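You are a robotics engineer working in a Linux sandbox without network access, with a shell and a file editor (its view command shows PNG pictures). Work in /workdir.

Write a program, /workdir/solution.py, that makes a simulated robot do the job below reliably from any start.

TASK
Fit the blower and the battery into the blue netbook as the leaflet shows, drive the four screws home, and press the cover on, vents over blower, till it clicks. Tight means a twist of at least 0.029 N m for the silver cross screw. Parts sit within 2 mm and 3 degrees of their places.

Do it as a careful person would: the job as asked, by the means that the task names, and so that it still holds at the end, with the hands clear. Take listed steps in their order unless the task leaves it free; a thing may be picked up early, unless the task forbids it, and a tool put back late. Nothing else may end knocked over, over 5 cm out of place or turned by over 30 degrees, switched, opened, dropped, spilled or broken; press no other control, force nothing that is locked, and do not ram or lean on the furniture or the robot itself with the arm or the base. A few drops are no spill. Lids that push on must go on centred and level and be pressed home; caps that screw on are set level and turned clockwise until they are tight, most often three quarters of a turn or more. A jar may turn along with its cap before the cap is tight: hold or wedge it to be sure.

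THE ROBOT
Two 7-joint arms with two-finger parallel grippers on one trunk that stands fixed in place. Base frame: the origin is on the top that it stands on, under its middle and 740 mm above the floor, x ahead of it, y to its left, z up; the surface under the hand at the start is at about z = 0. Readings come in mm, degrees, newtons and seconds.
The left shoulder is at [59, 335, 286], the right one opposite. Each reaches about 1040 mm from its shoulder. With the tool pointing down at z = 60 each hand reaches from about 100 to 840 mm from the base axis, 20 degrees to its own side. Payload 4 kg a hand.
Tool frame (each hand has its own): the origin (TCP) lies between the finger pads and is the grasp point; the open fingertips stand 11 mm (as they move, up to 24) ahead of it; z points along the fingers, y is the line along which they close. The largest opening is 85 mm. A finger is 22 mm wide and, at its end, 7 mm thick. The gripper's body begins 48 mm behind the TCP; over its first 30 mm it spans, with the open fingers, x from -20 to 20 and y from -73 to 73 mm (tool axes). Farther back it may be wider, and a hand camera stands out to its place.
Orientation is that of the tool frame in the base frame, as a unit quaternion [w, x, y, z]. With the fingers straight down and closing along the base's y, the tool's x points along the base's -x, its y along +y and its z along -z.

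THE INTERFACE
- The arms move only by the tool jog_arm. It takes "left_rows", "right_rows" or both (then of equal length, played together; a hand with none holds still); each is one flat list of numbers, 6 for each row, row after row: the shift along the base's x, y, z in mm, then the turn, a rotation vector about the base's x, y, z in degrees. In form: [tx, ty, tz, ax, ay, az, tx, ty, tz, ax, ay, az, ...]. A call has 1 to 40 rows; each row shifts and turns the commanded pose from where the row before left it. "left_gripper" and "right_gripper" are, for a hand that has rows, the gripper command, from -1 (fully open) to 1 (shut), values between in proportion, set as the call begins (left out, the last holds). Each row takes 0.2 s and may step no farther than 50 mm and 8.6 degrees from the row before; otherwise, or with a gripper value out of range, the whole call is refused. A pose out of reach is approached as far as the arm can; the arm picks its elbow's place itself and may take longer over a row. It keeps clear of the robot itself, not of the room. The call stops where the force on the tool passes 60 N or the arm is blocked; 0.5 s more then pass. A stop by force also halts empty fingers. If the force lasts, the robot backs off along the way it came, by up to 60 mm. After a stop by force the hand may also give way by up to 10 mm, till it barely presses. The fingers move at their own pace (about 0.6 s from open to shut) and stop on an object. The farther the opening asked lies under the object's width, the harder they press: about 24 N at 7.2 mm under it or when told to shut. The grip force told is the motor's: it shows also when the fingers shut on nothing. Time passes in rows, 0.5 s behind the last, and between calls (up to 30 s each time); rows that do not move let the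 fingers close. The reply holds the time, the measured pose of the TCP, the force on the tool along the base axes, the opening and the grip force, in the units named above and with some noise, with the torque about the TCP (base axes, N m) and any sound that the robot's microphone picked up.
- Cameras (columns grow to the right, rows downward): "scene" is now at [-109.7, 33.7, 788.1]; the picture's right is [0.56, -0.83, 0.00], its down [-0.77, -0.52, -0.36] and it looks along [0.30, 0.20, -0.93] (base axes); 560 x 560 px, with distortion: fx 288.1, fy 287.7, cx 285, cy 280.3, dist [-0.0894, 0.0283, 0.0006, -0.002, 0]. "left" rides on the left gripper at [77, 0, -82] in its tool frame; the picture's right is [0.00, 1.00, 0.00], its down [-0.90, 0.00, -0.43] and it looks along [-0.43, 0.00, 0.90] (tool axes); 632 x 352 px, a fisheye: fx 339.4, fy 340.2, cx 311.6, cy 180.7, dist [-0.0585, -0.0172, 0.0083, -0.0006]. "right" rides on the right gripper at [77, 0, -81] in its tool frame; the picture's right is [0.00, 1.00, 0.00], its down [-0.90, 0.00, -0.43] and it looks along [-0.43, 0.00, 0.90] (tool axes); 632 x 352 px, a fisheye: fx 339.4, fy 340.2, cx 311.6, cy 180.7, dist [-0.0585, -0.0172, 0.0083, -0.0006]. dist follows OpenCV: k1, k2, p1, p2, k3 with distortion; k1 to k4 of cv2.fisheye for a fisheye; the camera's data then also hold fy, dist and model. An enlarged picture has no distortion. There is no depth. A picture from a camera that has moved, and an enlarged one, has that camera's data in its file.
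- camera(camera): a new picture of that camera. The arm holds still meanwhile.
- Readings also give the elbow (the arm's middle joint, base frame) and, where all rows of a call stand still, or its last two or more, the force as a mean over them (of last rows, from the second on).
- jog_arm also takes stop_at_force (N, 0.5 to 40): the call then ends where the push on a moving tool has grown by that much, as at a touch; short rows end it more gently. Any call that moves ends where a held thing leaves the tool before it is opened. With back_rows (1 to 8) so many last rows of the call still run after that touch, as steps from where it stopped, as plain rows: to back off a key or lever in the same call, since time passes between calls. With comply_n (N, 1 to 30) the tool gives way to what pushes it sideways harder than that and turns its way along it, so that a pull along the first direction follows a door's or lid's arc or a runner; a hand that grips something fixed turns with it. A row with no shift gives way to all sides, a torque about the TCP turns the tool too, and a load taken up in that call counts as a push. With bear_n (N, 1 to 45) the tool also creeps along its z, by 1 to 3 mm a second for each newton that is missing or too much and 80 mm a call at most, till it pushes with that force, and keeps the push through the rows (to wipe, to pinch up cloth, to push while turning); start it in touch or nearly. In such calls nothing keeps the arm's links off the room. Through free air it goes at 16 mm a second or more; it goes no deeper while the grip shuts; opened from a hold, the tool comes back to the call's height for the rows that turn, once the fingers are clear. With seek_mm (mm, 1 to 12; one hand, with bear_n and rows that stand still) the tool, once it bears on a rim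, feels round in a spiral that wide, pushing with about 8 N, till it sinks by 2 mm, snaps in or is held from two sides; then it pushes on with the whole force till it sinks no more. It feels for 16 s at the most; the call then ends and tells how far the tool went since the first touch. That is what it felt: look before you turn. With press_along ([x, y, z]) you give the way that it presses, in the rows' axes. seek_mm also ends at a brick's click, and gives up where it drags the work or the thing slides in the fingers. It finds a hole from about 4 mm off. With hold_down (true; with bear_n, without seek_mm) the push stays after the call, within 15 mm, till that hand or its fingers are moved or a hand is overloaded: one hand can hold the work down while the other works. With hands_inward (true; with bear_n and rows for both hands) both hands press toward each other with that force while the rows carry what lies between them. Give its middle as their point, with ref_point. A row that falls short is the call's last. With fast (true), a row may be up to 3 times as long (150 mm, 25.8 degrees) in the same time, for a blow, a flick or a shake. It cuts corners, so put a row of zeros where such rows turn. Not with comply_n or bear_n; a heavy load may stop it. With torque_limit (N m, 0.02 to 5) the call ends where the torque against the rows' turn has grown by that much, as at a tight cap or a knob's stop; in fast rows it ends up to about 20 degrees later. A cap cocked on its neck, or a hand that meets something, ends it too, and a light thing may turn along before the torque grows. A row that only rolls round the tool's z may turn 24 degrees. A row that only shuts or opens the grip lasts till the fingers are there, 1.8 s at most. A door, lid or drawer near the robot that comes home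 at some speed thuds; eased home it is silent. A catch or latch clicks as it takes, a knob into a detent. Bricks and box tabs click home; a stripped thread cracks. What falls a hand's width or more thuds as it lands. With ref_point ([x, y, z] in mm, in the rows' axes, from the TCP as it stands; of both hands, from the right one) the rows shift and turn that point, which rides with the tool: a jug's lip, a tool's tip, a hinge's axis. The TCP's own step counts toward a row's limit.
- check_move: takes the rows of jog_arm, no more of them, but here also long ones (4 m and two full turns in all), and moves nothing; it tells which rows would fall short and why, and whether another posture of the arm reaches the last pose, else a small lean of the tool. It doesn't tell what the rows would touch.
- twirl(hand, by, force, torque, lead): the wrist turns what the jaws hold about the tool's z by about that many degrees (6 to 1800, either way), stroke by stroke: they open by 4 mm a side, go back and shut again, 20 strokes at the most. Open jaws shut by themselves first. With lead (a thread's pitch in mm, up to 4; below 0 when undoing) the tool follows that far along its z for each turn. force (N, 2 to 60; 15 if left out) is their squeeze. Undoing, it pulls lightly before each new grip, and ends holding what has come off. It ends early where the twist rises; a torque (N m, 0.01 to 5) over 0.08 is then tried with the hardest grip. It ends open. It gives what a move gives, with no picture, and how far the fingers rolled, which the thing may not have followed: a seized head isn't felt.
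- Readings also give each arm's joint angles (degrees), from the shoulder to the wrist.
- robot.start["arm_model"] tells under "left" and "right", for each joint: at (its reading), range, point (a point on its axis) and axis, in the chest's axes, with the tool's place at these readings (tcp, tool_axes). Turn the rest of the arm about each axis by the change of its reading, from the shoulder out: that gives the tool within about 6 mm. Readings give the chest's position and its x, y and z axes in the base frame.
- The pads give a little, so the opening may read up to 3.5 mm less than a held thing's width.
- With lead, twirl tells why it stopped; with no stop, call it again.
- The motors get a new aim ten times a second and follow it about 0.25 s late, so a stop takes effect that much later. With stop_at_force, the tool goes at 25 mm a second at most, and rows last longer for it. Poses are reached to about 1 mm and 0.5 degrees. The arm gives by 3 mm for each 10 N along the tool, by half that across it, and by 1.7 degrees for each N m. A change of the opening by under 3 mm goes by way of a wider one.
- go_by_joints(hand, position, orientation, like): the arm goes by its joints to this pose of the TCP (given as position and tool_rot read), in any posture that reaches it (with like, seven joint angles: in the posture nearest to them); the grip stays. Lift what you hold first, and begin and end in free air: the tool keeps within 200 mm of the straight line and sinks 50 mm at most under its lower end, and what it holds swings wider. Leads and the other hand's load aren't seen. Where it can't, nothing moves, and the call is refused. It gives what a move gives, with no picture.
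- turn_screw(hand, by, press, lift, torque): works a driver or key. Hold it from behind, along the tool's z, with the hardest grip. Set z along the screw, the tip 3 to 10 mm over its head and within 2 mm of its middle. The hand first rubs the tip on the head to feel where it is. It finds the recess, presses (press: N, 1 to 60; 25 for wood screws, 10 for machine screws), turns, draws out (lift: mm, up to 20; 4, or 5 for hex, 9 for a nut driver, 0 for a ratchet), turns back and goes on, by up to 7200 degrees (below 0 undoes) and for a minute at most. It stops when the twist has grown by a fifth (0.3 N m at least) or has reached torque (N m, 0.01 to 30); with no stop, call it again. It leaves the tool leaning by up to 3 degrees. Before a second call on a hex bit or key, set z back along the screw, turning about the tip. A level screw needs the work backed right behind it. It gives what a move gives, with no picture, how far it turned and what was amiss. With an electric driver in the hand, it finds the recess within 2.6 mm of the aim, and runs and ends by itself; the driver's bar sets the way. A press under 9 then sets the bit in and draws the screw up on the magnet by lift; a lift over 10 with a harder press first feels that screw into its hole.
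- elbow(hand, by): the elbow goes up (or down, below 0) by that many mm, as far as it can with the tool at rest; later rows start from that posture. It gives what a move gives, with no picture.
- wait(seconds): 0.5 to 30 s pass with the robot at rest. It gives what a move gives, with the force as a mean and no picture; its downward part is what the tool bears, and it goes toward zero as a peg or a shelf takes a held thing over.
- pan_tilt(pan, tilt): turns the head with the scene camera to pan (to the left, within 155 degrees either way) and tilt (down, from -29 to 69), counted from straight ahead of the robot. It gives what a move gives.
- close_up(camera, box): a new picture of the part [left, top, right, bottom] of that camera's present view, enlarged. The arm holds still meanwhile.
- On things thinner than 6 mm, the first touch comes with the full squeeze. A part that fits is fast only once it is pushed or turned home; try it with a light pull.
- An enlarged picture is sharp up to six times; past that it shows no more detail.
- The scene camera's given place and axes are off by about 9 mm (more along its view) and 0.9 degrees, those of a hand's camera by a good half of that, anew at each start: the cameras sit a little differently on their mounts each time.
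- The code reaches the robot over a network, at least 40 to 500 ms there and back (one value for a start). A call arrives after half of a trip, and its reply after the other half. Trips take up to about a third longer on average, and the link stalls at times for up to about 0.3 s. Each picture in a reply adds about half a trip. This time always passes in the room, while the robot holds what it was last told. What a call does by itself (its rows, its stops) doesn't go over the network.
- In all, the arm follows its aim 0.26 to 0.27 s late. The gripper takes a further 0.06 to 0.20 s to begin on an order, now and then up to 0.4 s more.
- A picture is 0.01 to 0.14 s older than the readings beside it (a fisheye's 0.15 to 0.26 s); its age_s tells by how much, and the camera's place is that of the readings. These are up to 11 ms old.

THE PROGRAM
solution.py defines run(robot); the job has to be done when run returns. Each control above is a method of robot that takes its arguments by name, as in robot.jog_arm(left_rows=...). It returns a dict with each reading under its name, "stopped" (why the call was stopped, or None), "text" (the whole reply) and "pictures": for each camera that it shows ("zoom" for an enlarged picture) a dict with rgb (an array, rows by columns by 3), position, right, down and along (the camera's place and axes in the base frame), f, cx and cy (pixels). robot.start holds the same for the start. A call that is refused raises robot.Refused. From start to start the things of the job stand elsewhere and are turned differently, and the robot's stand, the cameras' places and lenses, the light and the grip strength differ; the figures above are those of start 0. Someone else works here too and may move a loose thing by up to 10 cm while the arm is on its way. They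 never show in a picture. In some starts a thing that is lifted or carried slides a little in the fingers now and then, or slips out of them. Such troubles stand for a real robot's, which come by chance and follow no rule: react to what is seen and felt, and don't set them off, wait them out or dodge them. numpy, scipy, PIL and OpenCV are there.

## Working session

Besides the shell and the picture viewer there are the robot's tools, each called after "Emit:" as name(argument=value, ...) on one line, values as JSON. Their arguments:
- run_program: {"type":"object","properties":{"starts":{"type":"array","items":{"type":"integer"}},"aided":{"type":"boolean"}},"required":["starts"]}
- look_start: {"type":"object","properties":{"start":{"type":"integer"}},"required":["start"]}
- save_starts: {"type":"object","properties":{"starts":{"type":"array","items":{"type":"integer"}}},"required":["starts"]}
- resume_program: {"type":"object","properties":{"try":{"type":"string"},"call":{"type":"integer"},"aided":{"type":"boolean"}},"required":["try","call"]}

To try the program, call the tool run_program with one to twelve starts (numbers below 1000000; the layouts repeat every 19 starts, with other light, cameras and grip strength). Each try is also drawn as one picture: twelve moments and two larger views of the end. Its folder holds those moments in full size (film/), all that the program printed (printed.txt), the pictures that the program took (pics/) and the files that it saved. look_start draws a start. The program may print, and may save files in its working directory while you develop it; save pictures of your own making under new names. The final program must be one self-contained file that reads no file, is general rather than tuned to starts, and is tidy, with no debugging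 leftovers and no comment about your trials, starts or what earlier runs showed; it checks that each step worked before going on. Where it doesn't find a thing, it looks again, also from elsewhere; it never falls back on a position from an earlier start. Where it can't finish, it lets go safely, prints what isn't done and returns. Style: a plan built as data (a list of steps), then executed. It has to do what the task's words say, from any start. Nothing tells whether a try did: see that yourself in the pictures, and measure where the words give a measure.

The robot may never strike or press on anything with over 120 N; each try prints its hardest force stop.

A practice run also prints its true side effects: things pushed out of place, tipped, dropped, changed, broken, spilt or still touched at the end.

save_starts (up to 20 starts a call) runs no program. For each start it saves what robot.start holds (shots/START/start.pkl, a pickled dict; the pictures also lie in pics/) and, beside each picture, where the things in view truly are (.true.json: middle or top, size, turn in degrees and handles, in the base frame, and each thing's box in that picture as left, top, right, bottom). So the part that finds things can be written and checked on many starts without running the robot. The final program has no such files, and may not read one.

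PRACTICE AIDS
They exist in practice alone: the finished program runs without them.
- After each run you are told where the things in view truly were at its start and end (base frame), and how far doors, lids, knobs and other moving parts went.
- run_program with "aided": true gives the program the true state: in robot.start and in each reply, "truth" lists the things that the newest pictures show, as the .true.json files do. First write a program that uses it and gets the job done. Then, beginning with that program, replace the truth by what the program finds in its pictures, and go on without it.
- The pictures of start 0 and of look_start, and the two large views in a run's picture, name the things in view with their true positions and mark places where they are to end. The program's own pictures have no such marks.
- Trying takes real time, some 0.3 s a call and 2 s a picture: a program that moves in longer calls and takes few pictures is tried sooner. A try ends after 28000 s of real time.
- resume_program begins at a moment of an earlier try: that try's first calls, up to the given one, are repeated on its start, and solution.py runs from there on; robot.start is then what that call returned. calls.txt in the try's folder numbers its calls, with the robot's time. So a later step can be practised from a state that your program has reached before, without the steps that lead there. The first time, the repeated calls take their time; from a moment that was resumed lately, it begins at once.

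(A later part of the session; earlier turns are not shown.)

```bash
cd /workdir; cat src/f_motion.py; cat dev/tr.sh; cat dev/hooks.py
```

```text
# ---------------------------------------------------------------- cameras and hands

class Stuck(Trouble):
    """The robot has refused a call."""


class OutOfReach(Trouble):
    """No posture of the arm does what is asked."""


class Link:
    """The robot with its newest readings."""

    def __init__(self, robot):
        self.robot, self.now, self.heard = robot, robot.start, ""

    def call(self, control, **arguments):
        plain = {name: value.ravel().tolist() if isinstance(value, (np.ndarray, np.generic)) and np.ndim(value)
                 else value for name, value in arguments.items()}
        try:
            reply = getattr(self.robot, control)(**plain)
        except self.robot.Refused as refusal:
            raise Stuck(f"{control} was refused: {refusal}") from None
        if "left_position" in reply:
            self.now = reply
        self.heard += " ".join(line for line in reply["text"].splitlines() if "heard" in line)
        return reply


class Camera:
    """Takes enlarged pictures of chosen places and marks where the robot hides the view."""

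    def __init__(self, link, name, hands):
        self.link, self.name, self.hands = link, name, hands
        self.lens, self.mount = link.robot.start["pictures"][name], np.zeros(6)
        self.carrier, self.aim = None, np.eye(4)

    def look(self, point, radius, at_load=False):
        """A picture of everything within `radius` of the point, or None if the camera doesn't face it."""
        lens, (rows, columns) = self.lens, self.lens["rgb"].shape[:2]
        x, y, z = apply(inverse(self.carrier @ frame(self.mount[:3], self.mount[3:]) @ self.aim), point)
        bearing, width = np.arctan2(np.hypot(x, y), z), np.arctan2(radius, length(np.array([x, y, z])))
        angles = np.clip([bearing, bearing + width, bearing - width], -1.2, 1.2)
        spread = angles if lens["model"] == "fisheye" else np.tan(np.clip(angles, -1, 1))
        spread = lens["f"] * spread * (1 + lens["dist"][0] * spread ** 2 + lens["dist"][1] * spread ** 4)
        column, row = np.array([lens["cx"], lens["cy"]]) + spread[0] * unit(np.array([x, y]))
        wide = max((spread[1] - spread[2]) / 2, columns / 12)
        if not (-wide / 2 < column < columns + wide / 2 and -wide / 2 < row < rows + wide / 2):
            return None
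        wide = min(wide, columns / 2 - 2)
        column, row = np.clip(column, wide, columns - 1 - wide), np.clip(row, 10, rows - 11)
        high = min(wide, row, rows - 1 - row)
        reply = self.link.call("close_up", camera=self.name,
                               box=np.round([column - wide, row - high, column + wide, row + high]).astype(int))
        view = View(reply["pictures"]["zoom"], self.carrier, self.mount)
        self.mark_robot(view, at_load)
        return view

    def mark_robot(self, view, at_load):
        directions = unit(corners(*[(-1, 0, 1)] * 3)) * 1.12
        for block in TRUNK[:5]:
            view.hide(block.corners())
        for low, high in itertools.pairwise(np.linspace(-1, 1, 9) * TRUNK[5].half[2]):
            view.hide(apply(TRUNK[5].pose, corners((-22, 22), (-22, 22), (low, high))))
        for hand in self.hands.values():
            for centre, radius in zip(*hand.body(with_hand=hand.side != self.name)):
                view.hide(centre + (radius + 4) * directions)
            if hand.side == self.name:
                for block in hand_outline(hand.opening):
                    view.hide(apply(hand.pose, block))
            if len(hand.load) and not at_load:
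                view.hide(apply(hand.pose, np.vstack([ball[:3] + 1.4 * ball[3] * directions for ball in hand.load])))


class Head(Camera):
    def face(self, pan, tilt):
        self.link.call("pan_tilt", pan=pan, tilt=tilt)
        picture = self.link.call("camera", camera="scene")["pictures"]["scene"]
        self.carrier = frame(picture["position"])
        self.carrier[:3, :3] = axes_of(picture)


Stance = namedtuple("Stance", "pose posture score")
SWIVELS = (0, -25, 25, -50, 50)
UNFIT, NO_LOAD = -1000.0, np.zeros((0, 4))
DETOURS = np.array([[15, 0, 0, 0, 0, 0, 0], [0, 10, 0, -20, 0, 10, 0], [0, 0, 20, 0, 0, 0, 0], [0, 0, 0, 0, 0, 0, 50]])


class Hand(Camera):
    """An arm, its gripper and its camera. `room` maps names to the boxes that it must keep clear of."""

    def __init__(self, link, side, hands, room):
        super().__init__(link, side, hands)
        self.side, self.room, self.calibrated = side, room, False
        self.linkage = Linkage(link.now["arm_model"][side], np.array(link.now["chest position"]))
        self.eye = frame(apply(inverse(self.pose), self.lens["position"]))
        self.aim[:3, :3] = self.pose[:3, :3].T @ axes_of(self.lens)
        self.load, self.still, self.trail = NO_LOAD, False, []

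    def reading(self, name):
        return np.array(self.link.now[f"{self.side}_{name}"], float)

    @property
    def pose(self):
        pose = frame(self.reading("position"))
        pose[:3, :3] = Rotation.from_quat(np.roll(self.reading("tool_rot"), -1)).as_matrix()
        return pose

    @property
    def posture(self):
        return self.reading("joint angles")

    @property
    def opening(self):
        return float(self.reading("opening"))

    def look(self, point, radius, at_load=False):
        if not self.still:
            self.command("wait", seconds=0.5)
        self.carrier, self.still = self.pose @ self.eye, True
        return super().look(point, radius, at_load)

    def body(self, with_hand=True, parked=False):
        (centres,), radii = self.linkage.balls([*PARKED, 0] if parked else self.posture, hand_balls(self.opening))
        post, post_radii = self.linkage.post()
        count = len(radii) if with_hand else 10
        return np.vstack([post, centres[:count]]), np.r_[post_radii, radii[:count]]

    # -- planning

    def clearance(self, postures, opening, load=NO_LOAD, touching=(), alone=False):
        """The least gap to anything in each posture.

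        The fingers' ends and the load may meet `touching`. If `alone`, the other arm counts as parked.
        """
        own = hand_balls(opening)
        centres, radii = self.linkage.balls(postures, np.vstack([own, load]))
        rest = np.r_[:10, 10 + FINGER_BALLS:10 + len(own)]
        gaps = [ball_gaps(centres[:, 7:], radii[7:], *self.linkage.post()),
                ball_gaps(centres[:, 10:], radii[10:], centres[:, None, :3], radii[:3])]
        gaps += [ball_gaps(centres, radii, *hand.body(parked=alone)) - 20
                 for hand in self.hands.values() if hand is not self]
        for name, blocks in self.room.items():
            tested = rest if name in touching else slice(None)
            gaps += [(block.distance(centres[:, tested]) - radii[tested]).min(1) for block in blocks]
        return np.min(gaps, 0)

    def stances(self, poses, opening, load=NO_LOAD, touching=(), rise=0.0, stroke=0, spindle=DOWN, near=None):
        """For each pose, the best posture and how good it is, there and `rise` higher.

        The tool must be able to turn clockwise by `stroke` about `spindle`, which is a pose in its own axes.
        The elbow swings to either side in such strokes.
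        """
        poses = np.reshape(poses, (-1, 4, 4))
        best = [Stance(pose, None, UNFIT) for pose in poses]
        trials = [(lift, 0, 0) for lift in {0.0, rise}]
        trials += [(0, roll, swing) for roll in np.linspace(0, stroke, 5) for swing in (0, 40, -40) if stroke]
        for swivel in SWIVELS[:1] if stroke else SWIVELS:
            postures, spare = self.linkage.solve(poses, swivel)
            alive = np.flatnonzero([room > 2 and stance.score < 30 for room, stance in zip(spare, best)])
            gap = np.full(len(poses), 25.0)
            for lift, roll, swing in trials:
                if len(alive):
                    turned = flat(z=lift) @ poses[alive] @ spindle @ flat(yaw=-roll) @ inverse(spindle)
                    tried, room = self.linkage.solve(turned, swivel + swing)
                    if not swing:
                        wrapped = np.abs(postures[alive, 6] + roll * self.linkage.signs[6] - tried[:, 6]) > 120
                        spare[alive] = np.minimum(spare[alive], room - 4 * bool(stroke) - 99 * wrapped)
                    gap[alive] = np.minimum(gap[alive], self.clearance(tried, opening, load, touching, True))
                    alive = alive[(spare[alive] > 2) & (gap[alive] > -3)]
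            way = np.abs(postures - (self.posture if near is None else near)).max(1)
            scores = gap + 2 * np.minimum(gap - 6, 0) + np.minimum(spare, 12) - 0.08 * abs(swivel) - 0.02 * way
            for i in alive:
                if scores[i] > best[i].score:
                    best[i] = Stance(poses[i], postures[i], scores[i])
        return best

    def stance(self, poses, opening, costs=0.0, **demands):
        """The best of these poses after their costs."""
        options = self.stances(poses, opening, **demands)
        scores = np.array([option.score for option in options]) - costs
        return options[scores.argmax()]._replace(score=scores.max())

    def route(self, start, goal):
        """Postures that lead from `start` to `goal` clear of everything, as low as that can be done, or None."""
        rng = np.random.default_rng(0)
        ends = self.linkage.forward([start, goal])[2][:, :3, 3]
        end_gaps = self.clearance([start, goal], self.opening, self.load)

        def margin(path):
            """By how much the path keeps the gap that is wanted: 20 mm, less near an end that has less."""
            steps = np.vstack([np.linspace(a, b, int(np.abs(b - a).max() / 1.5) + 2) for a, b in itertools.pairwise(path)])
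            ways = length(self.linkage.forward(steps)[2][:, None, :3, 3] - ends)
            wanted = np.minimum((end_gaps - 2 + 0.15 * ways).min(1), 20)
            gaps = self.clearance(steps, self.opening, self.load)
            return (gaps - wanted).min(), (gaps - np.minimum(wanted, 4)).min()

        def paths():
            """Ways over the top at rising heights, with detours once the straight ones are 100 mm higher."""
            heights = (0, 25, 50, 85, 130, 180, 250, 350, 450)
            tops = {height: [self.linkage.raised(end, ends[:, 2].min() + height) for end in (start, goal)] for height in heights}
            tries = [(height + 100 * (count > 0) + 6 * count, height, count) for height in heights for count in range(25)]
            for _, height, count in sorted(tries):
                up, down = tops[height]
                yield [start, up, *[(up + down) / 2 + rng.normal(size=4) @ DETOURS] * (count > 0), down, goal]

        best, most = None, -np.inf
        for path in filter(self.linkage.allows, paths()):
            spare, safety = margin(path)
            if spare >= 0:
                return path
            if spare > most and safety > -4:
                best, most = path, spare
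        return best

    # -- moving

    def command(self, control, **arguments):
        self.still = False
        reply = self.link.call(control, **arguments)
        if len(self.load) and ("left the tool" in reply["text"] or self.opening < 2.5):
            self.load = NO_LOAD
            raise Trouble("the held thing slipped out of the fingers")
        return reply

    def hop(self, pose, posture, halvings=4):
        """Go by the joints. If the robot sees no way, go in two halves, or a short way along a straight line."""
        quaternion = np.roll(Rotation.from_matrix(pose[:3, :3]).as_quat(), 1)
        try:
            reply = self.command("go_by_joints", hand=self.side, position=pose[:3, 3], orientation=quaternion,
                                 like=np.array(posture, float))
        except Stuck:
            if np.abs(posture - self.posture).max() < 15 and length((pose - self.pose)[:3, 3]) < 70:
                return self.glide(pose)
            if not halvings:
                raise
            half = (posture + self.posture) / 2
            self.hop(self.linkage.forward(half)[2][0], half, halvings - 1)
            return self.hop(pose, posture, halvings - 1)
        if reply["stopped"] and length(self.pose[:3, 3] - pose[:3, 3]) > 3:
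            raise Trouble(f"the {self.side} arm was stopped: {reply['stopped']}")

    def glide(self, pose):
        way = np.r_[(pose - self.pose)[:3, 3], turn_of(pose @ inverse(self.pose))]
        count = min(40, int(max(length(way[:3]) / 8, length(way[3:]) / 4)) + 1)
        self.jog([way / count] * count)
        if length(self.pose[:3, 3] - pose[:3, 3]) > 6:
            raise Trouble(f"the {self.side} arm can't get to {np.round(pose[:3, 3])}")

    def follow(self, path):
        for a, b in itertools.pairwise(path):
            if np.abs(b - a).max() > 0.01:
                for posture in np.linspace(a, b, int(np.abs(b - a)[:6].max() / 45) + 2)[1:]:
                    yield posture

    def travel(self, stance):
        """Go to the stance. If there is no way from here, go back the way the arm came, and on from there."""
        for back in range(len(self.trail) + 1):
            retreat = [self.posture, *self.trail[::-1][:back]]
            path = self.route(retreat[-1], stance.posture)
            if path:
                break
        else:
            raise OutOfReach(f"the {self.side} arm has no free way")
        self.trail = (self.trail[:len(self.trail) - back] + path)[-10:]
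        *between, last = [*self.follow(retreat + path)] or [stance.posture]
        for posture in between:
            self.hop(self.linkage.forward(posture)[2][0], posture)
        self.hop(stance.pose, last)

    def nudge(self, pose):
        """A short and straight move that leaves the elbow where it is."""
        (posture,), _ = self.linkage.solve(pose, self.posture[2])
        self.hop(pose, posture)

    def approach(self, stance, rise):
        """Go to the place `rise` above the stance."""
        above = flat(z=rise) @ stance.pose
        self.travel(Stance(above, self.linkage.solve(above, stance.posture[2])[0][0], stance.score))

    def settle(self, pose, within=0.6):
        """Move to a pose close by, and aim off by a part of what is missed till it is reached."""
        aim = pose
        for tries in range(3):
            miss = (pose - self.pose)[:3, 3]
            if length(miss * (1, 1, 0.6)) < within and length(turn_of(inverse(pose) @ self.pose)) < within:
                return
            aim = flat(*np.clip(miss, -1, 1) / 2) @ aim if tries else pose
            self.nudge(aim)

    def jog(self, rows, **options):
        return self.command("jog_arm", **{self.side + "_rows": np.array(rows, float)}, **options)

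    def roll(self, angle, pose, first=(), **options):
        """After the `first` rows, turn the tool about the z axis of `pose`, which rides with it."""
        count = int(np.ceil(abs(angle) / 8.5))
        return self.jog([*first] + [[0, 0, 0, *(angle / count * pose[:3, 2])]] * count,
                        ref_point=(pose - self.pose)[:3, 3], **options)

    def lift(self, height):
        self.nudge(flat(z=height) @ self.pose)

    def touch(self, depth, force, step=1.0):
        """Go down by `depth` at most, till something is met. True if it was."""
        count = min(40, int(np.ceil(depth / step)))
        return bool(self.jog([[0, 0, -depth / count, 0, 0, 0]] * count, stop_at_force=force)["stopped"])

    def fingers(self, opening):
        if opening > 0:
            self.load = NO_LOAD
        self.jog([0] * 6, **{self.side + "_gripper": float(np.clip(1 - opening / 42.6, -1, 1))})

    def face(self, point, distance, slant=0, yaws=range(0, 360, 15), roll=None):
        """Bring the camera `distance` from the point, `slant` degrees from straight above it, with a free view.

        It looks past what the hand holds. `roll` is an angle wished for the last joint.
        """
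        line = apply(self.eye @ frame(turn=(0, -10, 0)), corners((0,), (0,), range(60, 260, 10)))
        aside = 22 * any(length(line - ball[:3]).min() < ball[3] + 8 for ball in self.load)
        poses, costs = [], []
        for farther, ahead, off, yaw in itertools.product((0, 50, 120), (10, 25)[:2 - bool(len(self.load))],
                                                          (0, -10, 12, 25), yaws):
            pose = flat(*point, yaw) @ DOWN @ frame(turn=(0, -slant - off, 0)) @ flat(z=-distance - farther)
            poses.append(pose @ frame(turn=(aside, ahead, 0)) @ inverse(self.eye))
            costs.append(0.1 * farther + 0.8 * abs(off))
        poses, costs = np.array(poses), np.array(costs)
        rays = np.linspace(point, (poses @ self.eye)[:, :3, 3], 16)[2:]
        blocks = [block for blocks in self.room.values() for block in blocks if block.distance(point) > 4]
        blocked = np.min([block.distance(rays) for block in blocks], (0, 1)) < 5
        costs += 25 * blocked
        if roll is not None:
            costs += 0.25 * np.abs(self.linkage.solve(poses, 0)[0][:, 6] - roll)
        for most in (5, 15, np.inf):
            tried = np.flatnonzero(costs <= costs.min() + most)
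            stance = self.stance(poses[tried], self.opening, costs[tried], load=self.load)
            if stance.score > 28 - costs.min() - most:
                break
        if stance.posture is None:
            raise OutOfReach(f"the {self.side} hand can't get a view of {np.round(point[:2])}")
        self.travel(stance)

    @property
    def parked(self):
        return np.abs(self.posture[:6] - PARKED).max() < 12

    def park(self):
        if not self.parked:
            posture = np.r_[PARKED, self.posture[6]]
            self.travel(Stance(self.linkage.forward(posture)[2][0], posture, 0))

#!/bin/sh
awk -F'[][ ]' -v a=$2 -v b=$3 '$2>=a && $2<=b' /workdir/runs/$1/trace.txt | grep -v "screw_heads\|measure\|jog {'[a-z]*_gripper': [-0]\|specks\|fit_lying\|best_grasp.*Grasp\|42 -> \[\]\| hold \|lower_fingers.*True\|raise the hand" | sed 's/| screws/|/; s/j3,7 [^o]*open/open/; s/\.0\([],]\)/\1/g; s/SCREW_//g' | cut -c1-${4:-170}

# ======== development hooks ========
import pickle as _pk, time as _time, traceback as _tb, os as _os, sys as _sys
LOG=[]; TAG=['']; TRUTH=[None]; CALLS=[]; WALL={}; FIT=[None]
_T0=_time.time(); _PICS=open('pics.bin','wb')
_look=Camera.look
def _logged(self,point,radius,at_load=False):
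    v=_look(self,point,radius,at_load)
    if v is not None:
        d=dict(rgb=cv2.imencode('.png',v.rgb.astype(np.uint8))[1].tobytes(),f=v.f,centre=v.centre,carrier=v.carrier,aim=v.aim,mount=v.mount.copy(),
               clear=cv2.imencode('.png',v.clear)[1].tobytes(),cam=self.name,t=self.link.now['t'],point=np.array(point,float),radius=radius,
               tag=TAG[0]+':'+'<'.join(_sys._getframe(i).f_code.co_name for i in (2,3,4)),truth=TRUTH[0],call=len(CALLS))
        if self.name!='scene':
            d.update(tool=self.pose,opening=self.opening)
            if FIT[0] and FIT[0].held: d['held']=(FIT[0].held.thing.name,FIT[0].held.grip)
        _pk.dump(d,_PICS); _PICS.flush(); LOG.append(None); v.index=len(LOG)-1
    return v
Camera.look=_logged
_call=Link.call; _SEEN={}; _CALLS=open('calls.bin','wb')
def _called(self,control,**a):
    t=_time.time()
    try: r=_call(self,control,**a)
    except Stuck as e:
        say('   !! REFUSED',control,str(e)[-70:],*([a['hand'],'from',np.round(self.now[a['hand']+'_joint angles']).tolist(),'to',np.round(a['like']).tolist(),np.round(a['position']).tolist()] if control=='go_by_joints' else [])); raise
    w=WALL.setdefault(control,[0,0]); w[0]+=1; w[1]+=_time.time()-t
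    if r.get('truth'):
        TRUTH[0]=r['truth']
        for t in r['truth']:
            seen=_SEEN.setdefault(t['name'],[]); c=np.array(t['centre'])
            if not any(length(c-o)<3 and abs(t.get('tilt',0)-tl)<8 for o,tl in seen):
                if len(CALLS)>45 and not (FIT[0].held and FIT[0].held.thing.name.split()[0] in t['name'] and length(FIT[0].held_pose[:2,3]-c[:2])<25): say('   TRUE',t['name'],t['centre'],t['yaw'],t.get('tilt'),'(first)' if not seen else '')
                seen.append((c,t.get('tilt',0)))
    CALLS.append((control,{k:np.array(v) if isinstance(v,np.ndarray) else v for k,v in a.items()},{k:v for k,v in r.items() if k not in('pictures','truth','arm_model')},TAG[0])); _pk.dump(CALLS[-1],_CALLS); _CALLS.flush(); CALLS[-1]=None
    for l in r['text'].splitlines():
        if any(k in l for k in('heard','leant','left the tool','blocked')): say('   !!',control,l[:150])
    return r
Link.call=_called
_OUT=open('trace.txt','w',buffering=1)
def say(*a): print(f'[{len(CALLS)} p{len(LOG)} t{CALLS and FIT[0].link.now["t"] or 0:.0f}]',*a,file=_OUT)
def show(T): return np.round(np.r_[T[:3,3],yaw_of(T),tilt_of(T)],1).tolist()
def brief(x):
    if isinstance(x,Fit): return f'Fit({show(x.pose)} {x.score:.2f} {x.shown:.2f})'
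    if isinstance(x,Sighting): return f'Head({show(x.pose)[:3]} {x.ring:.2f} {x.cross:.2f})'
    if isinstance(x,Grasp): return f'Grasp({x.hand.side} {show(x.hold@inverse(DOWN))} {x.posture.round().tolist()} {x.score:.0f})'
    if isinstance(x,Driving): return f'Driving({brief(x.stance)} {x.stroke})'
    if isinstance(x,Stance) and x.posture is None: return 'Stance(None)'
    if isinstance(x,Stance): return f'Stance({show(x.pose@inverse(DOWN))} {None if x.posture is None else x.posture.round().tolist()} {x.score:.0f})'
    if isinstance(x,(Thing,)): return x.name
    if isinstance(x,Shape): return str(shape_name(x))
    if isinstance(x,Hand): return x.side
    if isinstance(x,View): return f'p{x.index}'
    if isinstance(x,Model): return [k for k,v in globals().items() if v is x][0]
    if isinstance(x,np.ndarray): return str(show(x)) if x.shape==(4,4) else str(np.round(x,1).tolist())
    if isinstance(x,(list,tuple)): return '['+' '.join(brief(y) for y in x[:6])+']'
    if isinstance(x,(float,np.floating)): return f'{x:.2f}'
    return str(x)
_depth=[0]
def watch(owner,name,args=9,inner=False):
    f=owner[name] if isinstance(owner,dict) else getattr(owner,name)
    def g(*a,**k):
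        quiet=_depth[0]>0; _depth[0]+=not inner
        try: r=f(*a,**k)
        finally: _depth[0]-=not inner
        b=a if isinstance(owner,dict) else a[1:]
        if not quiet: say(' ',name,*[brief(x) for x in b[:args]],'->',brief(r))
        return r
    if isinstance(owner,dict): owner[name]=g
    else: setattr(owner,name,g)
for _n,_k in (('search',2),('fit_lying',2),('measure',2),('screw_heads',0),('specks',0),('fallen_driver',0)): watch(globals(),_n,_k)
for _n,_k in (('best_grasp',1),('driving',2),('free_place',1),('screws_in',3)): watch(Fitter,_n,_k)
for _n,_k in (('feel',2),('take',1),('hold',2),('sits',1),('lower_fingers',2),('make_way',1)): watch(Fitter,_n,_k,True)
_jog=Hand.jog
def _jogged(self,rows,**o):
    r=_jog(self,rows,**o)
    if 'bear_n' in o or self.side+'_gripper' in o or (o.get('stop_at_force')==4 and r['stopped']):
        h=FIT[0].held
        say('  jog',{k:v for k,v in o.items() if k!='ref_point'},show(FIT[0].held_pose if h else self.pose),'j3,7',self.posture[[2,6]].round().tolist(),'open',self.opening,r[self.side+'_contact_force'],r[self.side+'_torque'],(r['stopped'] or '')[:60])
    return r
Hand.jog=_jogged
_cmd=Hand.command
def _cmded(self,control,**a):
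    r=_cmd(self,control,**a)
    if control=='turn_screw':
        h=FIT[0].held; say('  turn',a['by'],'->',r.get('turned'),r['stopped'],show(FIT[0].held_pose),self.posture.round().tolist(),'open',self.opening)
    return r
Hand.command=_cmded

SHAPES={k:v for k,v in list(globals().items()) if isinstance(v,Shape)}
def shape_name(x): return next((k for k,v in SHAPES.items() if v is x),None)
def snapshot(f):
    return dict(call=len(CALLS),start={k:v for k,v in _START[0].items() if k!='truth'},room={k:[tuple(b) if isinstance(b,Box) else dict(taken=np.packbits(b.taken),tall=np.packbits(b.tall),shape=b.taken.shape) for b in v] for k,v in f.room.items()},
        mounts={k:c.mount.copy() for k,c in {**f.hands,'scene':f.head}.items()},cal={k:h.calibrated for k,h in f.hands.items()},
        things={t.name:(t.pose,t.seat,t.home,shape_name(t.shape)) for t in f.things+f.screws},hand=f.hand and f.hand.side,
        held=f.held and (f.held.thing.name,f.held.grip,len(f.hand.load)),leads=[(l.__name__,p) for l,p in f.leads],heard=f.link.heard,
        plain=_pk.loads(_pk.dumps({k:v for k,v in f.__dict__.items() if isinstance(v,(bool,int,float,set,str)) or k in('heights','no_screws','misses')})))
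_START=[None]
def _unbox(b):
    if not isinstance(b,dict): return Box(*b)
    t=Terrain.__new__(Terrain); un=lambda a:np.unpackbits(a)[:np.prod(b['shape'])].reshape(b['shape'])>0
    t.chart=Chart([],Terrain.LOW,Terrain.HIGH,0,Terrain.SCALE); t.tall=un(b['tall']); t.mark(un(b['taken'])); return t
def restore(robot,S,now=None):
    now=now or robot.start; robot.start=S['start']; f=_Fitter(robot); f.link.now=now
    f.room.clear(); f.room.update({k.replace('foot',"screwdriver's foot") if k=='foot' else k:[_unbox(b) for b in v] for k,v in S['room'].items()})
    for k,c in {**f.hands,'scene':f.head}.items(): c.mount[:]=S['mounts'][k]
    for k,h in f.hands.items(): h.calibrated=S['cal'][k]
    by={t.name:t for t in f.things}; by['foot']=f.foot
    for n,v in S['things'].items():
        if n not in by: by[n]=Thing(n,SCREW_STANDS); f.screws.append(by[n])
        t=by[n]; t.pose,t.seat=v[:2]
        if len(v)>2: t.home=v[2]; t.shape=SHAPES.get(v[3],t.shape)
    for n,p in S.get('screws',()): t=Thing(n,SCREW_STANDS); t.pose=p; f.screws.append(t)
    f.numbers=itertools.count(50); f.hand=f.hands.get(S['hand']); f.__dict__.update(S['plain'])
    if 'leads' not in S: f.heights={}; f.looked=True; del f.__dict__['clicked']
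    f.leads=[(getattr(f,n),p) for n,p in S.get('leads',())]; f.link.heard=S.get('heard','')
    if S['held']:
        f.hold(by[S['held'][0]],S['held'][1])
        if len(S['held'])>2 and not S['held'][2]: f.hand.load=NO_LOAD
    return f
STATES={}
_STATES=open('states.bin','wb')
def _stream(path):
    f=open(path,'rb')
    while f.peek(1): yield _pk.load(f)
_make_plan=make_plan; _run=run; _Fitter=Fitter
RESUME=None; SKIP=(); LIMIT=999
class Halt(BaseException): pass
def make_plan(f):
    FIT[0]=f
    def wrap(step):
        def action():
            n=len(STATES)
            if n>=LIMIT: raise Halt()
            TAG[0]=str(n); _pk.dump(snapshot(f),_STATES); _STATES.flush(); STATES[n]=None; say('STEP',n,step.words,'| screws',[(shape_name(s.shape)[6:8],*show(s.pose)[:3]) for s in f.screws],{k:round(float(v),1) for k,v in f.heights.items()})
            try: return step.action()
            except Exception as e:
                say('TROUBLE' if isinstance(e,Trouble) else 'CRASH',repr(e),'at',' < '.join(x.name for x in _tb.extract_tb(e.__traceback__)[::-1] if x.name not in('g','action')))
                if not isinstance(e,Trouble): say(_tb.format_exc())
                raise
        return step._replace(action=action)
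    return [wrap(s) for s in _make_plan(f) if not any(w in s.words for w in SKIP)]
def run(robot):
    global Fitter
    TRUTH[0]=robot.start.get('truth'); _START[0]=robot.start
    if RESUME:
        _p=f'/workdir/runs/{RESUME[0]}/states'; S=(list(_stream(_p+'.bin')) if _os.path.exists(_p+'.bin') else _pk.load(open(_p+'.pkl','rb')))[RESUME[1]]; _START[0]=S['start']; f=restore(robot,S); Fitter=lambda robot: f
    try: _run(robot)
    except Halt: say('HALT')
    except Exception as e:
        say('CRASH',_tb.format_exc()); print('CRASH',repr(e)[:100])
    finally:
        say('END wall',round(_time.time()-_T0),'cpu',round(_time.process_time()),'MB',__import__('resource').getrusage(0).ru_maxrss//1024,{k:(n,round(t)) for k,(n,t) in WALL.items()})
```

```bash
cd /workdir; for s in 130 131 132 133 134 135 136 137 138 139; do echo "== $s"; grep "TROUBLE\|CRASH\|left the tool\|blocked\|leant" runs/048_start$s/trace.txt | sed 's/ at .*//; s/^\[\([0-9]*\) p[0-9]* t[0-9]*\]/\1/; s/TROUBLE//; s/Trouble//' | cut -c1-100 | awk '{c=$1; $1=""; if($0!=last){printf "%s%s\n", c, $0}; last=$0}' | head -40; tail -1 runs/048_start$s/trace.txt | cut -c1-80; done
```

```text
== 130
251 ("the screw 5 doesn't rest as it seemed to")
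651 ('the held thing slipped out of the fingers')
652 !! go_by_joints stopped (right hand): the held thing left the tool; the commanded pose is now
652 ('the right arm was stopped: stopped (right hand): the held thing left the tool; the commanded
653 ('the right arm was stopped: stopped (right hand): the force on the tool passed its limit
793 ('the screwdriver is not in sight')
[1153 p340 t1921] END wall 1841 cpu 255 MB 500 {'go_by_joints': (471, 640), 'pan
== 131
145 ('the held thing slipped out of the fingers')
230 !! go_by_joints stopped (right hand): the held thing left the tool; the commanded pose is now
230 ('the held thing slipped out of the fingers')
308 ("the screw doesn't stand in its hole")
549 ('a screw is not where it was')
649 ('the screw 10 could not be gripped')
746 ('a screw is not where it was')
962 ('the screw 12 could not be gripped')
1033 ('the screw 13 could not be gripped')
1076 ('a screw is not where it was')
1158 ('the netbook is not in sight')
1285 ('the screw 15 could not be gripped')
1304 !! go_by_joints stopped (right hand): the held thing left the tool; the commanded pose is no
1304 ('the held thing slipped out of the fingers')
1392 ('the netbook is not in sight')
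1474 ('the battery could not be gripped')
1548 ('the held thing slipped out of the fingers')
1549 !! go_by_joints stopped (right hand): the held thing left the tool; the commanded pose is no
1549 ('the right arm was stopped: stopped (right hand): the held thing left the tool; the commanded
[1551 p362 t2630] END wall 2209 cpu 289 MB 499 {'go_by_joints': (621, 866), 'pan
== 132
238 ("the right arm can't get to [-10. 70. 64.]")
788 ('the screwdriver has slid in the fingers')
[945 p156 t1756] END wall 1833 cpu 95 MB 476 {'go_by_joints': (406, 501), 'pan_t
== 133
73 !! go_by_joints stopped (right hand): the held thing left the tool; the commanded pose is now
73 ('the held thing slipped out of the fingers')
176 !! go_by_joints stopped (right hand): the held thing left the tool; the commanded pose is now
176 ('the held thing slipped out of the fingers')
266 ("the blower doesn't go into its bay")
328 !! jog_arm stopped in row 3 (right hand): the held thing left the tool; the commanded pose is
328 ('the held thing slipped out of the fingers')
404 ('a screw is not where it was')
566 ("the screw 8 doesn't rest as it seemed to")
811 ('the screwdriver has slid in the fingers')
1494 !! go_by_joints stopped (right hand): the held thing left the tool; the commanded pose is no
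1494 ('the held thing slipped out of the fingers')
1762 ('the cover could not be gripped')
[1776 p314 t3138] END wall 2882 cpu 230 MB 528 {'go_by_joints': (784, 905), 'pan
== 134
424 ('the screwdriver has slid in the fingers')
[970 p179 t2003] END wall 2002 cpu 79 MB 478 {'go_by_joints': (394, 509), 'pan_t
== 135
306 ('the screwdriver has slid in the fingers')
466 ("the screwdriver doesn't show in the fingers")
480 ('the screwdriver is not in its foot')
551 ('the screwdriver has slid in the fingers')
590 ("the right arm can't get to [168. 371. 150.]")
638 ('the screwdriver has slid in the fingers')
695 ("the screwdriver doesn't show in the fingers")
697 !! go_by_joints stopped (right hand): the held thing left the tool; the commanded pose is now
697 ('the held thing slipped out of the fingers')
707 OutOfReach('the screwdriver is out of reach')
[754 p149 t1224] END wall 1069 cpu 99 MB 477 {'go_by_joints': (336, 391), 'pan_t
== 136
317 ("the screw doesn't find its hole")
[919 p151 t1697] END wall 1711 cpu 79 MB 471 {'go_by_joints': (390, 420), 'pan_t
== 137
810 ('the screwdriver has slid in the fingers')
[935 p158 t1849] END wall 1861 cpu 88 MB 472 {'go_by_joints': (395, 496), 'pan_t
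== 138
360 ('a screw is not where it was')
651 ('the screw 13 could not be gripped')
704 ('a screw is not where it was')
954 ('the screwdriver has slid in the fingers')
[1609 p370 t2703] END wall 2584 cpu 178 MB 477 {'go_by_joints': (630, 707), 'pan
== 139
193 ('the held thing slipped out of the fingers')
378 OutOfReach('the screw 6 is out of reach')
459 ('the screw 7 could not be gripped')
508 ('a screw is not where it was')
616 OutOfReach('the screw 6 is out of reach')
687 ('the screw 10 could not be gripped')
732 ('a screw is not where it was')
817 OutOfReach('the screw 11 is out of reach')
885 ('the screw 12 could not be gripped')
950 ('the screw 13 could not be gripped')
1006 !! go_by_joints stopped (right hand): the held thing left the tool; the commanded pose is no
1006 ('the held thing slipped out of the fingers')
1196 ('the right arm was stopped: stopped (right hand): the force on the tool passed its limit
1254 ('a screw is not where it was')
1409 ('the screw 16 could not be gripped')
1596 ('the screw 21 could not be gripped')
1640 ('a screw is not where it was')
1708 !! go_by_joints stopped (left hand): the held thing left the tool; the commanded pose is now
1708 ('the held thing slipped out of the fingers')
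1753 !! go_by_joints the left upper arm leant on something, up to 11 N
1753 !! go_by_joints stopped (left hand): the held thing left the tool; the commanded pose is now
1753 ('the held thing slipped out of the fingers')
1837 ('the screw 22 could not be gripped')
1956 !! go_by_joints the right forearm leant on something, up to 28 N
1956 !! go_by_joints stopped (right hand): the arm was blocked; the commanded pose is now the mea
1956 ('the right arm was stopped: stopped (right hand): the arm was blocked; the commanded pose is
1957 !! go_by_joints the right forearm leant on something, up to 63 N
1957 !! go_by_joints stopped (right hand): the arm was blocked (forearm on something outside); th
1957 ('the right arm was stopped: stopped (right hand): the arm was blocked (forearm on something o
1958 !! go_by_joints the right forearm leant on something, up to 7 N
1991 ("the screw 28 doesn't rest as it seemed to")
2136 OutOfReach('the screw 27 is out of reach')
2317 ('a screw is not where it was')
[2374 p516 t4238] END wall 3269 cpu 376 MB 479 {'go_by_joints': (1021, 1426), 'p
```

```bash
cd /workdir; dev/tr.sh 048_start135 255 720 200 | grep -v "  jog {'bear_n': 6" | head -150; cat runs/048_start135/printed.txt; ls runs/048_start135
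```

```text
[259 p55 t419]   jog {'right_gripper': 1.0} [387, -0.3, 30.9, -179.9, 179.9] open 7.3 [-0.4, -0.3, 0.7] [-0.01, 0, 0] 
[261 p55 t421]   take screw 2 -> True
[268 p56 t430]   feel [194.8, 147.2, 18.2, 0, 0] 6 -> 0.40
[273 p57 t436]   feel [194.8, 143.5, 15, 0, 0] 5.20 -> -0.60
[278 p58 t441] STEP 8 drive the screw in hole 1 home | [] {0: 27, 1: 27, 2: 27, 3: 27.0}
[281 p59 t445]   driving right [192.6, 357.5, 22, 0, 0] -> Driving(Stance([195.8, 355.7, 128, -60, 2] [78, 65, 0, 29, -2, 85, 42] 11) 180)
[281 p59 t445]   driving left [192.6, 357.5, 22, 0, 0] -> Driving(None 0)
[284 p60 t450]   search FOOT [p59] -> Fit([332.6, -88.5, 0, -2.8, 0] 0.74 1.00)
[291 p61 t460]   jog {'right_gripper': 1.0} [332.5, -88.7, 111.6, 90.2, 179.8] open 21.6 [-1.8, 0.1, -0.7] [-0.01, 0.01, 0.02] 
[292 p61 t461]   take screwdriver -> True
[292 p61 t461]   driving right [192.6, 357.5, 22, 0, 0] -> Driving(Stance([195.8, 355.6, 127.5, -59.9, 1.9] [78, 65, 0, 29, -2, 85, 42] 10) 180)
[303 p63 t484]   feel [174.4, 357.9, 10, 30, 2] 23.07 -> 13.16
[306 p64 t486] TROUBLE Trouble('the screwdriver has slid in the fingers') at drive_screw
[310 p65 t492]   search FOOT [p64] -> Fit([332.2, -88.2, 0, -1.2, 0] 0.91 1.00)
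[315 p66 t503]   feel [332.2, -88.2, 6, 0, 0] 42 -> 19.20
[316 p66 t511]   jog {'bear_n': 5, 'press_along': [0, 0, -1], 'seek_mm': 4} [331.4, -91.8, 5.2, -0.2, 0.1] open 21.5 [-0.4, -0.7, 0.6] [0, 0.02, 0.02] stopped in row 5 (right hand): it sank and bears 
[321 p67 t516]   search FOOT [p66] -> Fit([332.4, -88.3, 0, 0.2, 0] 0.74 1.00)
[321 p67 t516] STEP 10 drive the screw in hole 1 home | [] {0: 27, 1: 27, 2: 27, 3: 27.0}
[324 p68 t520]   driving right [192.6, 357.4, 22, 0, 0] -> Driving(Stance([195.9, 355.5, 128, -60, 2] [78, 65, 0, 29, -2, 85, 42] 11) 180)
[324 p68 t520]   driving left [192.6, 357.4, 22, 0, 0] -> Driving(None 0)
[327 p69 t524]   search FOOT [p68] -> Fit([332.9, -88.5, 0, -0.4, 0] 0.73 1.00)
[334 p70 t534]   jog {'right_gripper': 1.0} [332.2, -88.4, 111.9, 89.6, 179.8] open 21.2 [0.2, 0, -0.5] [-0.04, 0.01, -0.01] 
[335 p70 t536]   take screwdriver -> True
[335 p70 t536]   driving right [192.6, 357.4, 22, 0, 0] -> Driving(Stance([196, 355.9, 127.8, -60.2, 2.2] [78, 65, 0, 29, -2, 85, 42] 10) 180)
[347 p72 t559]   feel [174.6, 357.8, 10, 30, 2] 13.35 -> -4.05
[350 p73 t561] TROUBLE Trouble('the screwdriver has slid in the fingers') at drive_screw
[355 p74 t568]   search FOOT [p73] -> Fit([332.4, -88, 0, 0.5, 0] 0.92 1.00)
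[361 p75 t578]   feel [332.4, -88, 6, 0, 0] 42 -> 26.36
[362 p75 t583]   jog {'bear_n': 5, 'press_along': [0, 0, -1], 'seek_mm': 4} [331.7, -90.1, 12.1, -0.3, 0.7] open 21.2 [0.3, 0.3, 0.1] [0, 0, -0.01] stopped in row 5 (right hand): it sank and bears aga
[363 p75 t585]   jog {'bear_n': 5, 'press_along': [0, 0, -1], 'comply_n': 1} [331.7, -90.1, 12.2, -0.3, 0.8] open 21.2 [-0.8, 0, 5.2] [-0.14, 0.07, 0.02] 
[367 p76 t588]   search FOOT [p75] -> Fit([332.1, -87, 0, -1.5, 0] 0.82 1.00)
[372 p77 t596]   feel [332.1, -87, 6, 0, 0] 42 -> 26.21
[373 p77 t601]   jog {'bear_n': 5, 'press_along': [0, 0, -1], 'seek_mm': 4} [331.9, -89.3, 12, -0.3, 0.4] open 21.2 [0.2, -0.2, 0.5] [-0.05, 0.04, -0.02] stopped in row 5 (right hand): it sank and bea
[374 p77 t603]   jog {'bear_n': 5, 'press_along': [0, 0, -1], 'comply_n': 1} [331.8, -89.2, 12, -0.3, 0.5] open 21.2 [-0.3, -0.2, 4.6] [-0.08, 0.01, 0.02] 
[379 p78 t608]   search FOOT [p77] -> Fit([332, -86.6, 0, 0.7, 0] 0.74 1.00)
[379 p78 t608] STEP 12 drive the screw in hole 1 home | [] {0: 27, 1: 27, 2: 27, 3: 27.0}
[382 p79 t613]   driving right [192.8, 357.2, 22, 0, 0] -> Driving(Stance([196, 355.4, 128, -60, 2] [78, 65, 0, 29, -2, 85, 42] 11) 180)
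[382 p79 t613]   driving left [192.8, 357.2, 22, 0, 0] -> Driving(None 0)
[385 p80 t617]   search FOOT [p79] -> Fit([332.1, -87, 0, -0.7, 0] 0.73 1.00)
[392 p81 t627]   jog {'right_gripper': 1.0} [331.8, -86.8, 112.4, 89.8, 179.8] open 21.4 [1, 0.6, 0.2] [0.04, 0, 0] 
[393 p81 t628]   take screwdriver -> True
[393 p81 t628]   driving right [192.8, 357.2, 22, 0, 0] -> Driving(Stance([196.1, 355.8, 128.3, -59.9, 2.1] [78, 65, 0, 29, -2, 85, 42] 11) 180)
[405 p83 t651]   feel [174.5, 357.9, 10, 30, 2] 13.51 -> -4.19
[408 p84 t653] TROUBLE Trouble('the screwdriver has slid in the fingers') at drive_screw
[413 p85 t660]   search FOOT [p84] -> Fit([332, -86.7, 0, -1, 0] 0.92 1.00)
[419 p86 t673]   feel [332, -86.7, 6, 0, 0] 42 -> 6.35
[420 p86 t675]   jog {'bear_n': 5, 'press_along': [0, 0, -1], 'comply_n': 1} [331.9, -86.8, 12.4, -0.1, 0.3] open 21.4 [-0.3, -0.1, 4.7] [-0.08, 0.05, 0.02] 
[424 p87 t678]   search FOOT [p86] -> Fit([332.2, -85.4, 0, 0.5, 0] 0.83 1.00)
[429 p88 t685]   feel [332.2, -85.4, 6, 0, 0] 42 -> 26.28
[430 p88 t691]   jog {'bear_n': 5, 'press_along': [0, 0, -1], 'seek_mm': 4} [330.9, -87.5, 12.5, -0.1, 0.8] open 21.4 [-0.2, 0.2, -0.2] [0.01, 0.04, 0] stopped in row 5 (right hand): it sank and bears
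[431 p88 t692]   jog {'bear_n': 5, 'press_along': [0, 0, -1], 'comply_n': 1} [330.9, -87.5, 12.5, -0.1, 0.9] open 21.4 [-0.5, -0.1, 5.5] [-0.15, 0.04, 0.01] 
[436 p89 t698]   search FOOT [p88] -> Fit([332.5, -84.9, 0, -1.2, 0] 0.74 1.00)
[436 p89 t698] STEP 14 drive the screw in hole 1 home | [] {0: 27, 1: 27, 2: 27, 3: 27.0}
[439 p90 t702]   driving right [192.7, 357.4, 22, 0, 0] -> Driving(Stance([195.9, 355.5, 128, -60, 2] [78, 65, 0, 29, -2, 85, 42] 11) 180)
[439 p90 t702]   driving left [192.7, 357.4, 22, 0, 0] -> Driving(None 0)
[442 p91 t706]   search FOOT [p90] -> Fit([332.3, -85.1, 0, 0.2, 0] 0.74 1.00)
[449 p92 t717]   jog {'right_gripper': 1.0} [332.3, -84.9, 111.7, 90.1, 179.7] open 21.1 [-0.6, 0.5, 1.2] [0, 0, -0.04] 
[450 p92 t718]   take screwdriver -> True
[450 p92 t718]   driving right [192.7, 357.4, 22, 0, 0] -> Driving(Stance([195.7, 355.6, 127.6, -59.8, 1.7] [78, 65, 0, 29, -2, 85, 42] 11) 180)
[463 p94 t743]   feel [174.7, 357.9, 10, 30, 2] 29.62 -> 26.13
[466 p95 t745] TROUBLE Trouble("the screwdriver doesn't show in the fingers") at gauge_driver < drive_screw
[470 p96 t752]   search FOOT [p95] -> Fit([332.3, -84.7, 0, 0.3, 0] 0.92 1.00)
[475 p97 t766]   feel [332.3, -84.7, 6, 0, 0] 42 -> -1.68
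[480 p98 t771]   search FOOT [p97] -> Fit([332.2, -84.5, 0, -1.5, 0] 0.86 1.00)
[480 p98 t771] TROUBLE Trouble('the screwdriver is not in its foot') at check_foot < stow_driver < put_away < recover
[480 p98 t771] STEP 17 pick up the fallen screwdriver | [] {0: 27, 1: 27, 2: 27, 3: 27.0}
[483 p99 t775]   fallen_driver -> None
[486 p100 t779]   fallen_driver -> Fit([450.1, -113.8, -1.2, 38.2, 0.4] 0.82 1.00)
[489 p101 t784]   fallen_driver -> Fit([448.8, -114.8, 0, 38.3, 0] 0.81 1.00)
[497 p101 t809]   jog {'right_gripper': 1.0} [469.9, -98, 26.4, -141.5, 154.8] open 21.1 [0.4, -0.3, 2.2] [-0.03, -0.05, 0] 
[499 p101 t812]   take screwdriver -> True
[503 p102 t818]   search FOOT [p101] -> Fit([332.1, -84.5, 0, -0.7, 0] 0.94 1.00)
[503 p102 t818]    !! REFUSED go_by_joints go_by_joints was refused: it found no way there; nothing moved right from [47, 8, 2, 129, 23, 22, -159] to [68, 25, 1, 123, 39, 49, -70] [316, -116, 136]
[511 p103 t840]   feel [332.1, -84.5, 6, 0, 0] 42 -> 12.87
[512 p103 t846]   jog {'bear_n': 5, 'press_along': [0, 0, -1], 'seek_mm': 4} [328.9, -83.7, 5.8, -30.2, 0.8] open 21.1 [-0.7, 0.2, 0.9] [0.03, 0, 0.01] stopped in row 5 (right hand): it sank and bears
[520 p104 t857]   search FOOT [p103] -> Fit([331, -84.5, 0, 0.4, 0] 0.83 1.00)
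[520 p104 t857] STEP 18 drive the screw in hole 1 home | [] {0: 27, 1: 27, 2: 27, 3: 27.0}
[525 p105 t866]   driving right [193, 357.4, 22, 0, 0] -> Driving(Stance([196.2, 355.5, 128, -60, 2] [78, 65, 0, 29, -2, 85, 42] 11) 180)
[525 p105 t866]   driving left [193, 357.4, 22, 0, 0] -> Driving(None 0)
[528 p106 t871]   search FOOT [p105] -> Fit([331.1, -84, 0, -2.2, 0] 0.83 1.00)
[535 p107 t881]   jog {'right_gripper': 1.0} [331.4, -83.9, 112.3, 59.7, 179.8] open 21.1 [-0.6, -0.2, 0] [0.02, -0.01, -0.01] 
[536 p107 t883]   take screwdriver -> True
[536 p107 t883]   driving right [193, 357.4, 22, 0, 0] -> Driving(Stance([196, 355.9, 128.2, -60.1, 2.2] [78, 65, 0, 29, -2, 85, 42] 11) 180)
[548 p109 t906]   feel [174.3, 358.2, 10, 30, 2] 22.09 -> 12.62
[551 p110 t909] TROUBLE Trouble('the screwdriver has slid in the fingers') at drive_screw
[555 p111 t915]   search FOOT [p110] -> Fit([331, -84.4, 0, -1.1, 0] 0.91 1.00)
[560 p112 t926]   feel [331, -84.4, 6, 0, 0] 42 -> 20.02
[561 p112 t931]   jog {'bear_n': 5, 'press_along': [0, 0, -1], 'seek_mm': 4} [329.5, -86.5, 6.4, -0.3, 0.8] open 21.1 [-0.2, 0.5, 1.3] [0, 0, 0.01] stopped in row 5 (right hand): it sank and bears aga
[566 p113 t936]   search FOOT [p112] -> Fit([330.4, -83, 0, -1.8, 0] 0.73 1.00)
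[566 p113 t936] STEP 20 drive the screw in hole 1 home | [] {0: 27, 1: 27, 2: 27, 3: 27.0}
[569 p114 t940]   driving right [192.5, 357.6, 22, 0, 0] -> Driving(Stance([195.7, 355.8, 128, -60, 2] [78, 65, 0, 29, -2, 85, 42] 11) 180)
[569 p114 t940]   driving left [192.5, 357.6, 22, 0, 0] -> Driving(None 0)
[572 p115 t945]   search FOOT [p114] -> Fit([330.5, -83.3, 0, -2.1, 0] 0.73 1.00)
[579 p116 t955]   jog {'right_gripper': 1.0} [330.7, -83.2, 111.7, 89.6, 179.8] open 21.1 [0.2, -0.2, -0.1] [-0.03, 0.01, 0] 
[580 p116 t956]   take screwdriver -> True
[580 p116 t956]   driving right [192.5, 357.6, 22, 0, 0] -> Driving(Stance([195.9, 356.2, 127.6, -60.1, 2.1] [78, 66, 0, 29, -2, 85, 42] 10) 180)
[588 p118 t966]    !! REFUSED go_by_joints go_by_joints was refused: it found no way there; nothing moved right from [79, 64, -1, 28, -2, 88, 40] to [83, 77, -1, 0, 4, 109, 38] [168, 371, 150]
[588 p118 t966]    !! REFUSED go_by_joints go_by_joints was refused: it found no way there; nothing moved right from [79, 64, -1, 28, -2, 88, 40] to [81, 71, -1, 14, 1, 98, 39] [173, 357, 148]
[589 p118 t968]    !! REFUSED go_by_joints go_by_joints was refused: it found no way there; nothing moved right from [81, 70, 1, 14, -0, 98, 40] to [83, 77, -1, 0, 4, 109, 38] [168, 371, 150]
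[590 p118 t969] TROUBLE Trouble("the right arm can't get to [168. 371. 150.]") at glide < hop < hop < nudge < settle < hold_at < gauge_driver < drive_screw
[596 p119 t978]   search FOOT [p118] -> Fit([330.1, -82.9, 0, -0.6, 0] 0.92 1.00)
[601 p120 t988]   feel [330.1, -82.9, 6, 0, 0] 42 -> 22.66
[602 p120 t996]   jog {'bear_n': 5, 'press_along': [0, 0, -1], 'seek_mm': 4} [330.5, -85.2, 8.7, -0.4, 0.1] open 21.1 [-0.2, -0.3, 0.1] [0, -0.02, 0.05] stopped in row 5 (right hand): it sank and bear
[607 p121 t1000]   search FOOT [p120] -> Fit([330, -83.1, 0, -1.4, 0] 0.73 1.00)
[607 p121 t1000] STEP 22 drive the screw in hole 1 home | [] {0: 27, 1: 27, 2: 27, 3: 27.0}
[610 p122 t1004]   driving right [192.5, 357.4, 22, 0, 0] -> Driving(Stance([195.7, 355.5, 128, -60, 2] [78, 65, 0, 29, -2, 85, 42] 10) 180)
[610 p122 t1004]   driving left [192.5, 357.4, 22, 0, 0] -> Driving(None 0)
[613 p123 t1009]   search FOOT [p122] -> Fit([330.5, -83.1, 0, -1.7, 0] 0.70 1.00)
[620 p124 t1019]   jog {'right_gripper': 1.0} [330.2, -83.1, 112.2, 89.8, 180] open 21.1 [0.1, -0.5, 0.5] [0.02, 0.01, 0.02] 
[621 p124 t1020]   take screwdriver -> True
[621 p124 t1020]   driving right [192.5, 357.4, 22, 0, 0] -> Driving(Stance([195.7, 355.6, 128.1, -59.7, 2] [78, 65, 0, 29, -2, 85, 42] 10) 180)
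[635 p126 t1045]   feel [174.3, 358, 10, 30, 2] 13.27 -> -4.23
[638 p127 t1048] TROUBLE Trouble('the screwdriver has slid in the fingers') at drive_screw
[643 p128 t1054]   search FOOT [p127] -> Fit([330.3, -83.2, 0, -0.7, 0] 0.91 1.00)
[648 p129 t1064]   feel [330.3, -83.2, 6, 0, 0] 42 -> 26.02
[649 p129 t1069]   jog {'bear_n': 5, 'press_along': [0, 0, -1], 'seek_mm': 4} [330.9, -84.9, 12.1, -0, 0.3] open 21.1 [0.1, 0.2, -0.2] [0.03, -0.02, 0.01] stopped in row 5 (right hand): it sank and be
[650 p129 t1070]   jog {'bear_n': 5, 'press_along': [0, 0, -1], 'comply_n': 1} [331, -85.1, 12.1, -0.1, 0.6] open 21.1 [-0.6, 0.2, 4.8] [-0.09, 0.01, -0.02] 
[654 p130 t1074]   search FOOT [p129] -> Fit([330.2, -83.1, 0, 1.2, 0] 0.83 1.00)
[659 p131 t1081]   feel [330.2, -83.1, 6, 0, 0] 42 -> 26.16
[660 p131 t1087]   jog {'bear_n': 5, 'press_along': [0, 0, -1], 'seek_mm': 4} [330, -84.3, 12.2, -0.1, 0.4] open 21.1 [-0.6, -0.1, 0.4] [-0.01, -0.01, -0.03] stopped in row 5 (right hand): it sank and
[661 p131 t1088]   jog {'bear_n': 5, 'press_along': [0, 0, -1], 'comply_n': 1} [330.1, -84.4, 12.2, -0.1, 0.6] open 21.1 [-0.6, 0, 5] [-0.09, 0.06, 0.01] 
[666 p132 t1094]   search FOOT [p131] -> Fit([330.4, -82.6, 0, -1.5, 0] 0.74 1.00)
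[666 p132 t1094] STEP 24 drive the screw in hole 1 home | [] {0: 27, 1: 27, 2: 27, 3: 27.0}
[669 p133 t1097]   driving right [192.5, 357.5, 22, 0, 0] -> Driving(Stance([195.7, 355.7, 128, -60, 2] [78, 65, 0, 29, -2, 85, 42] 11) 180)
[669 p133 t1097]   driving left [192.5, 357.5, 22, 0, 0] -> Driving(None 0)
[672 p134 t1102]   search FOOT [p133] -> Fit([330.2, -82.7, 0, -1.5, 0] 0.74 1.00)
[679 p135 t1112]   jog {'right_gripper': 1.0} [330.2, -82.3, 112.2, 89.8, 179.9] open 21.5 [0.1, 0, 0.1] [0, -0.02, -0.02] 
[680 p135 t1114]   take screwdriver -> True
[680 p135 t1114]   driving right [192.5, 357.5, 22, 0, 0] -> Driving(Stance([195.6, 356.2, 128.1, -60.1, 2] [78, 66, 0, 29, -2, 85, 42] 11) 180)
[692 p137 t1138]   feel [174.4, 358, 10, 30, 2] 29.29 -> 25.49
[695 p138 t1140] TROUBLE Trouble("the screwdriver doesn't show in the fingers") at gauge_driver < drive_screw
[697 p138 t1145]    !! go_by_joints heard: thud
[697 p138 t1145] TROUBLE Trouble('the held thing slipped out of the fingers') at command < _cmded < hop < travel < face < face < view_of < locate < stow_driver < put_away < recover
[697 p138 t1145] STEP 27 pick up the fallen screwdriver | [] {0: 27, 1: 27, 2: 27, 3: 27.0}
[701 p139 t1151]   fallen_driver -> None
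[704 p140 t1154]   fallen_driver -> Fit([373.6, 199.6, 0, 85, 0] 0.77 1.00)
[707 p141 t1159]   fallen_driver -> Fit([374.3, 197.6, 0, 84.9, 0] 0.89 0.59)
[707 p141 t1159]   best_grasp screwdriver -> None
[707 p141 t1159]   best_grasp screwdriver -> None
[707 p141 t1159] TROUBLE OutOfReach('the screwdriver is out of reach') at move_aside < pick < retrieve_driver
[709 p141 t1164] STEP 29 pick up the fallen screwdriver | [] {0: 27, 1: 27, 2: 27, 3: 27.0}
[709 p141 t1164]   best_grasp screwdriver -> None
[712 p142 t1167]   fallen_driver -> Fit([373.7, 196.7, 2.7, 84.8, 0.5] 0.84 0.98)
[712 p142 t1167]   best_grasp screwdriver -> None
[712 p142 t1167]   best_grasp screwdriver -> None
[712 p142 t1167] TROUBLE OutOfReach('the screwdriver is out of reach') at move_aside < pick < retrieve_driver
[714 p142 t1171] STEP 31 pick up the fallen screwdriver | [] {0: 27, 1: 27, 2: 27, 3: 27.0}
[714 p142 t1171]   best_grasp screwdriver -> None
[717 p143 t1173]   fallen_driver -> Fit([373.9, 196.6, 1.7, 84.8, 1] 0.87 1.00)
[717 p143 t1173]   best_grasp screwdriver -> None
Stopped (pick up the fallen screwdriver: the screwdriver is out of reach). Not done: pick up the fallen screwdriver; drive the screw in hole 1 home; drive the screw in hole 2 home; drive the screw in hole 3 home; drive the screw in hole 4 home; put the screwdriver back; lay the cover on; press the cover till it clicks.
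calls.bin
calls.txt
film
film.png
pics
pics.bin
printed.txt
solution.py
states.bin
trace.txt
```

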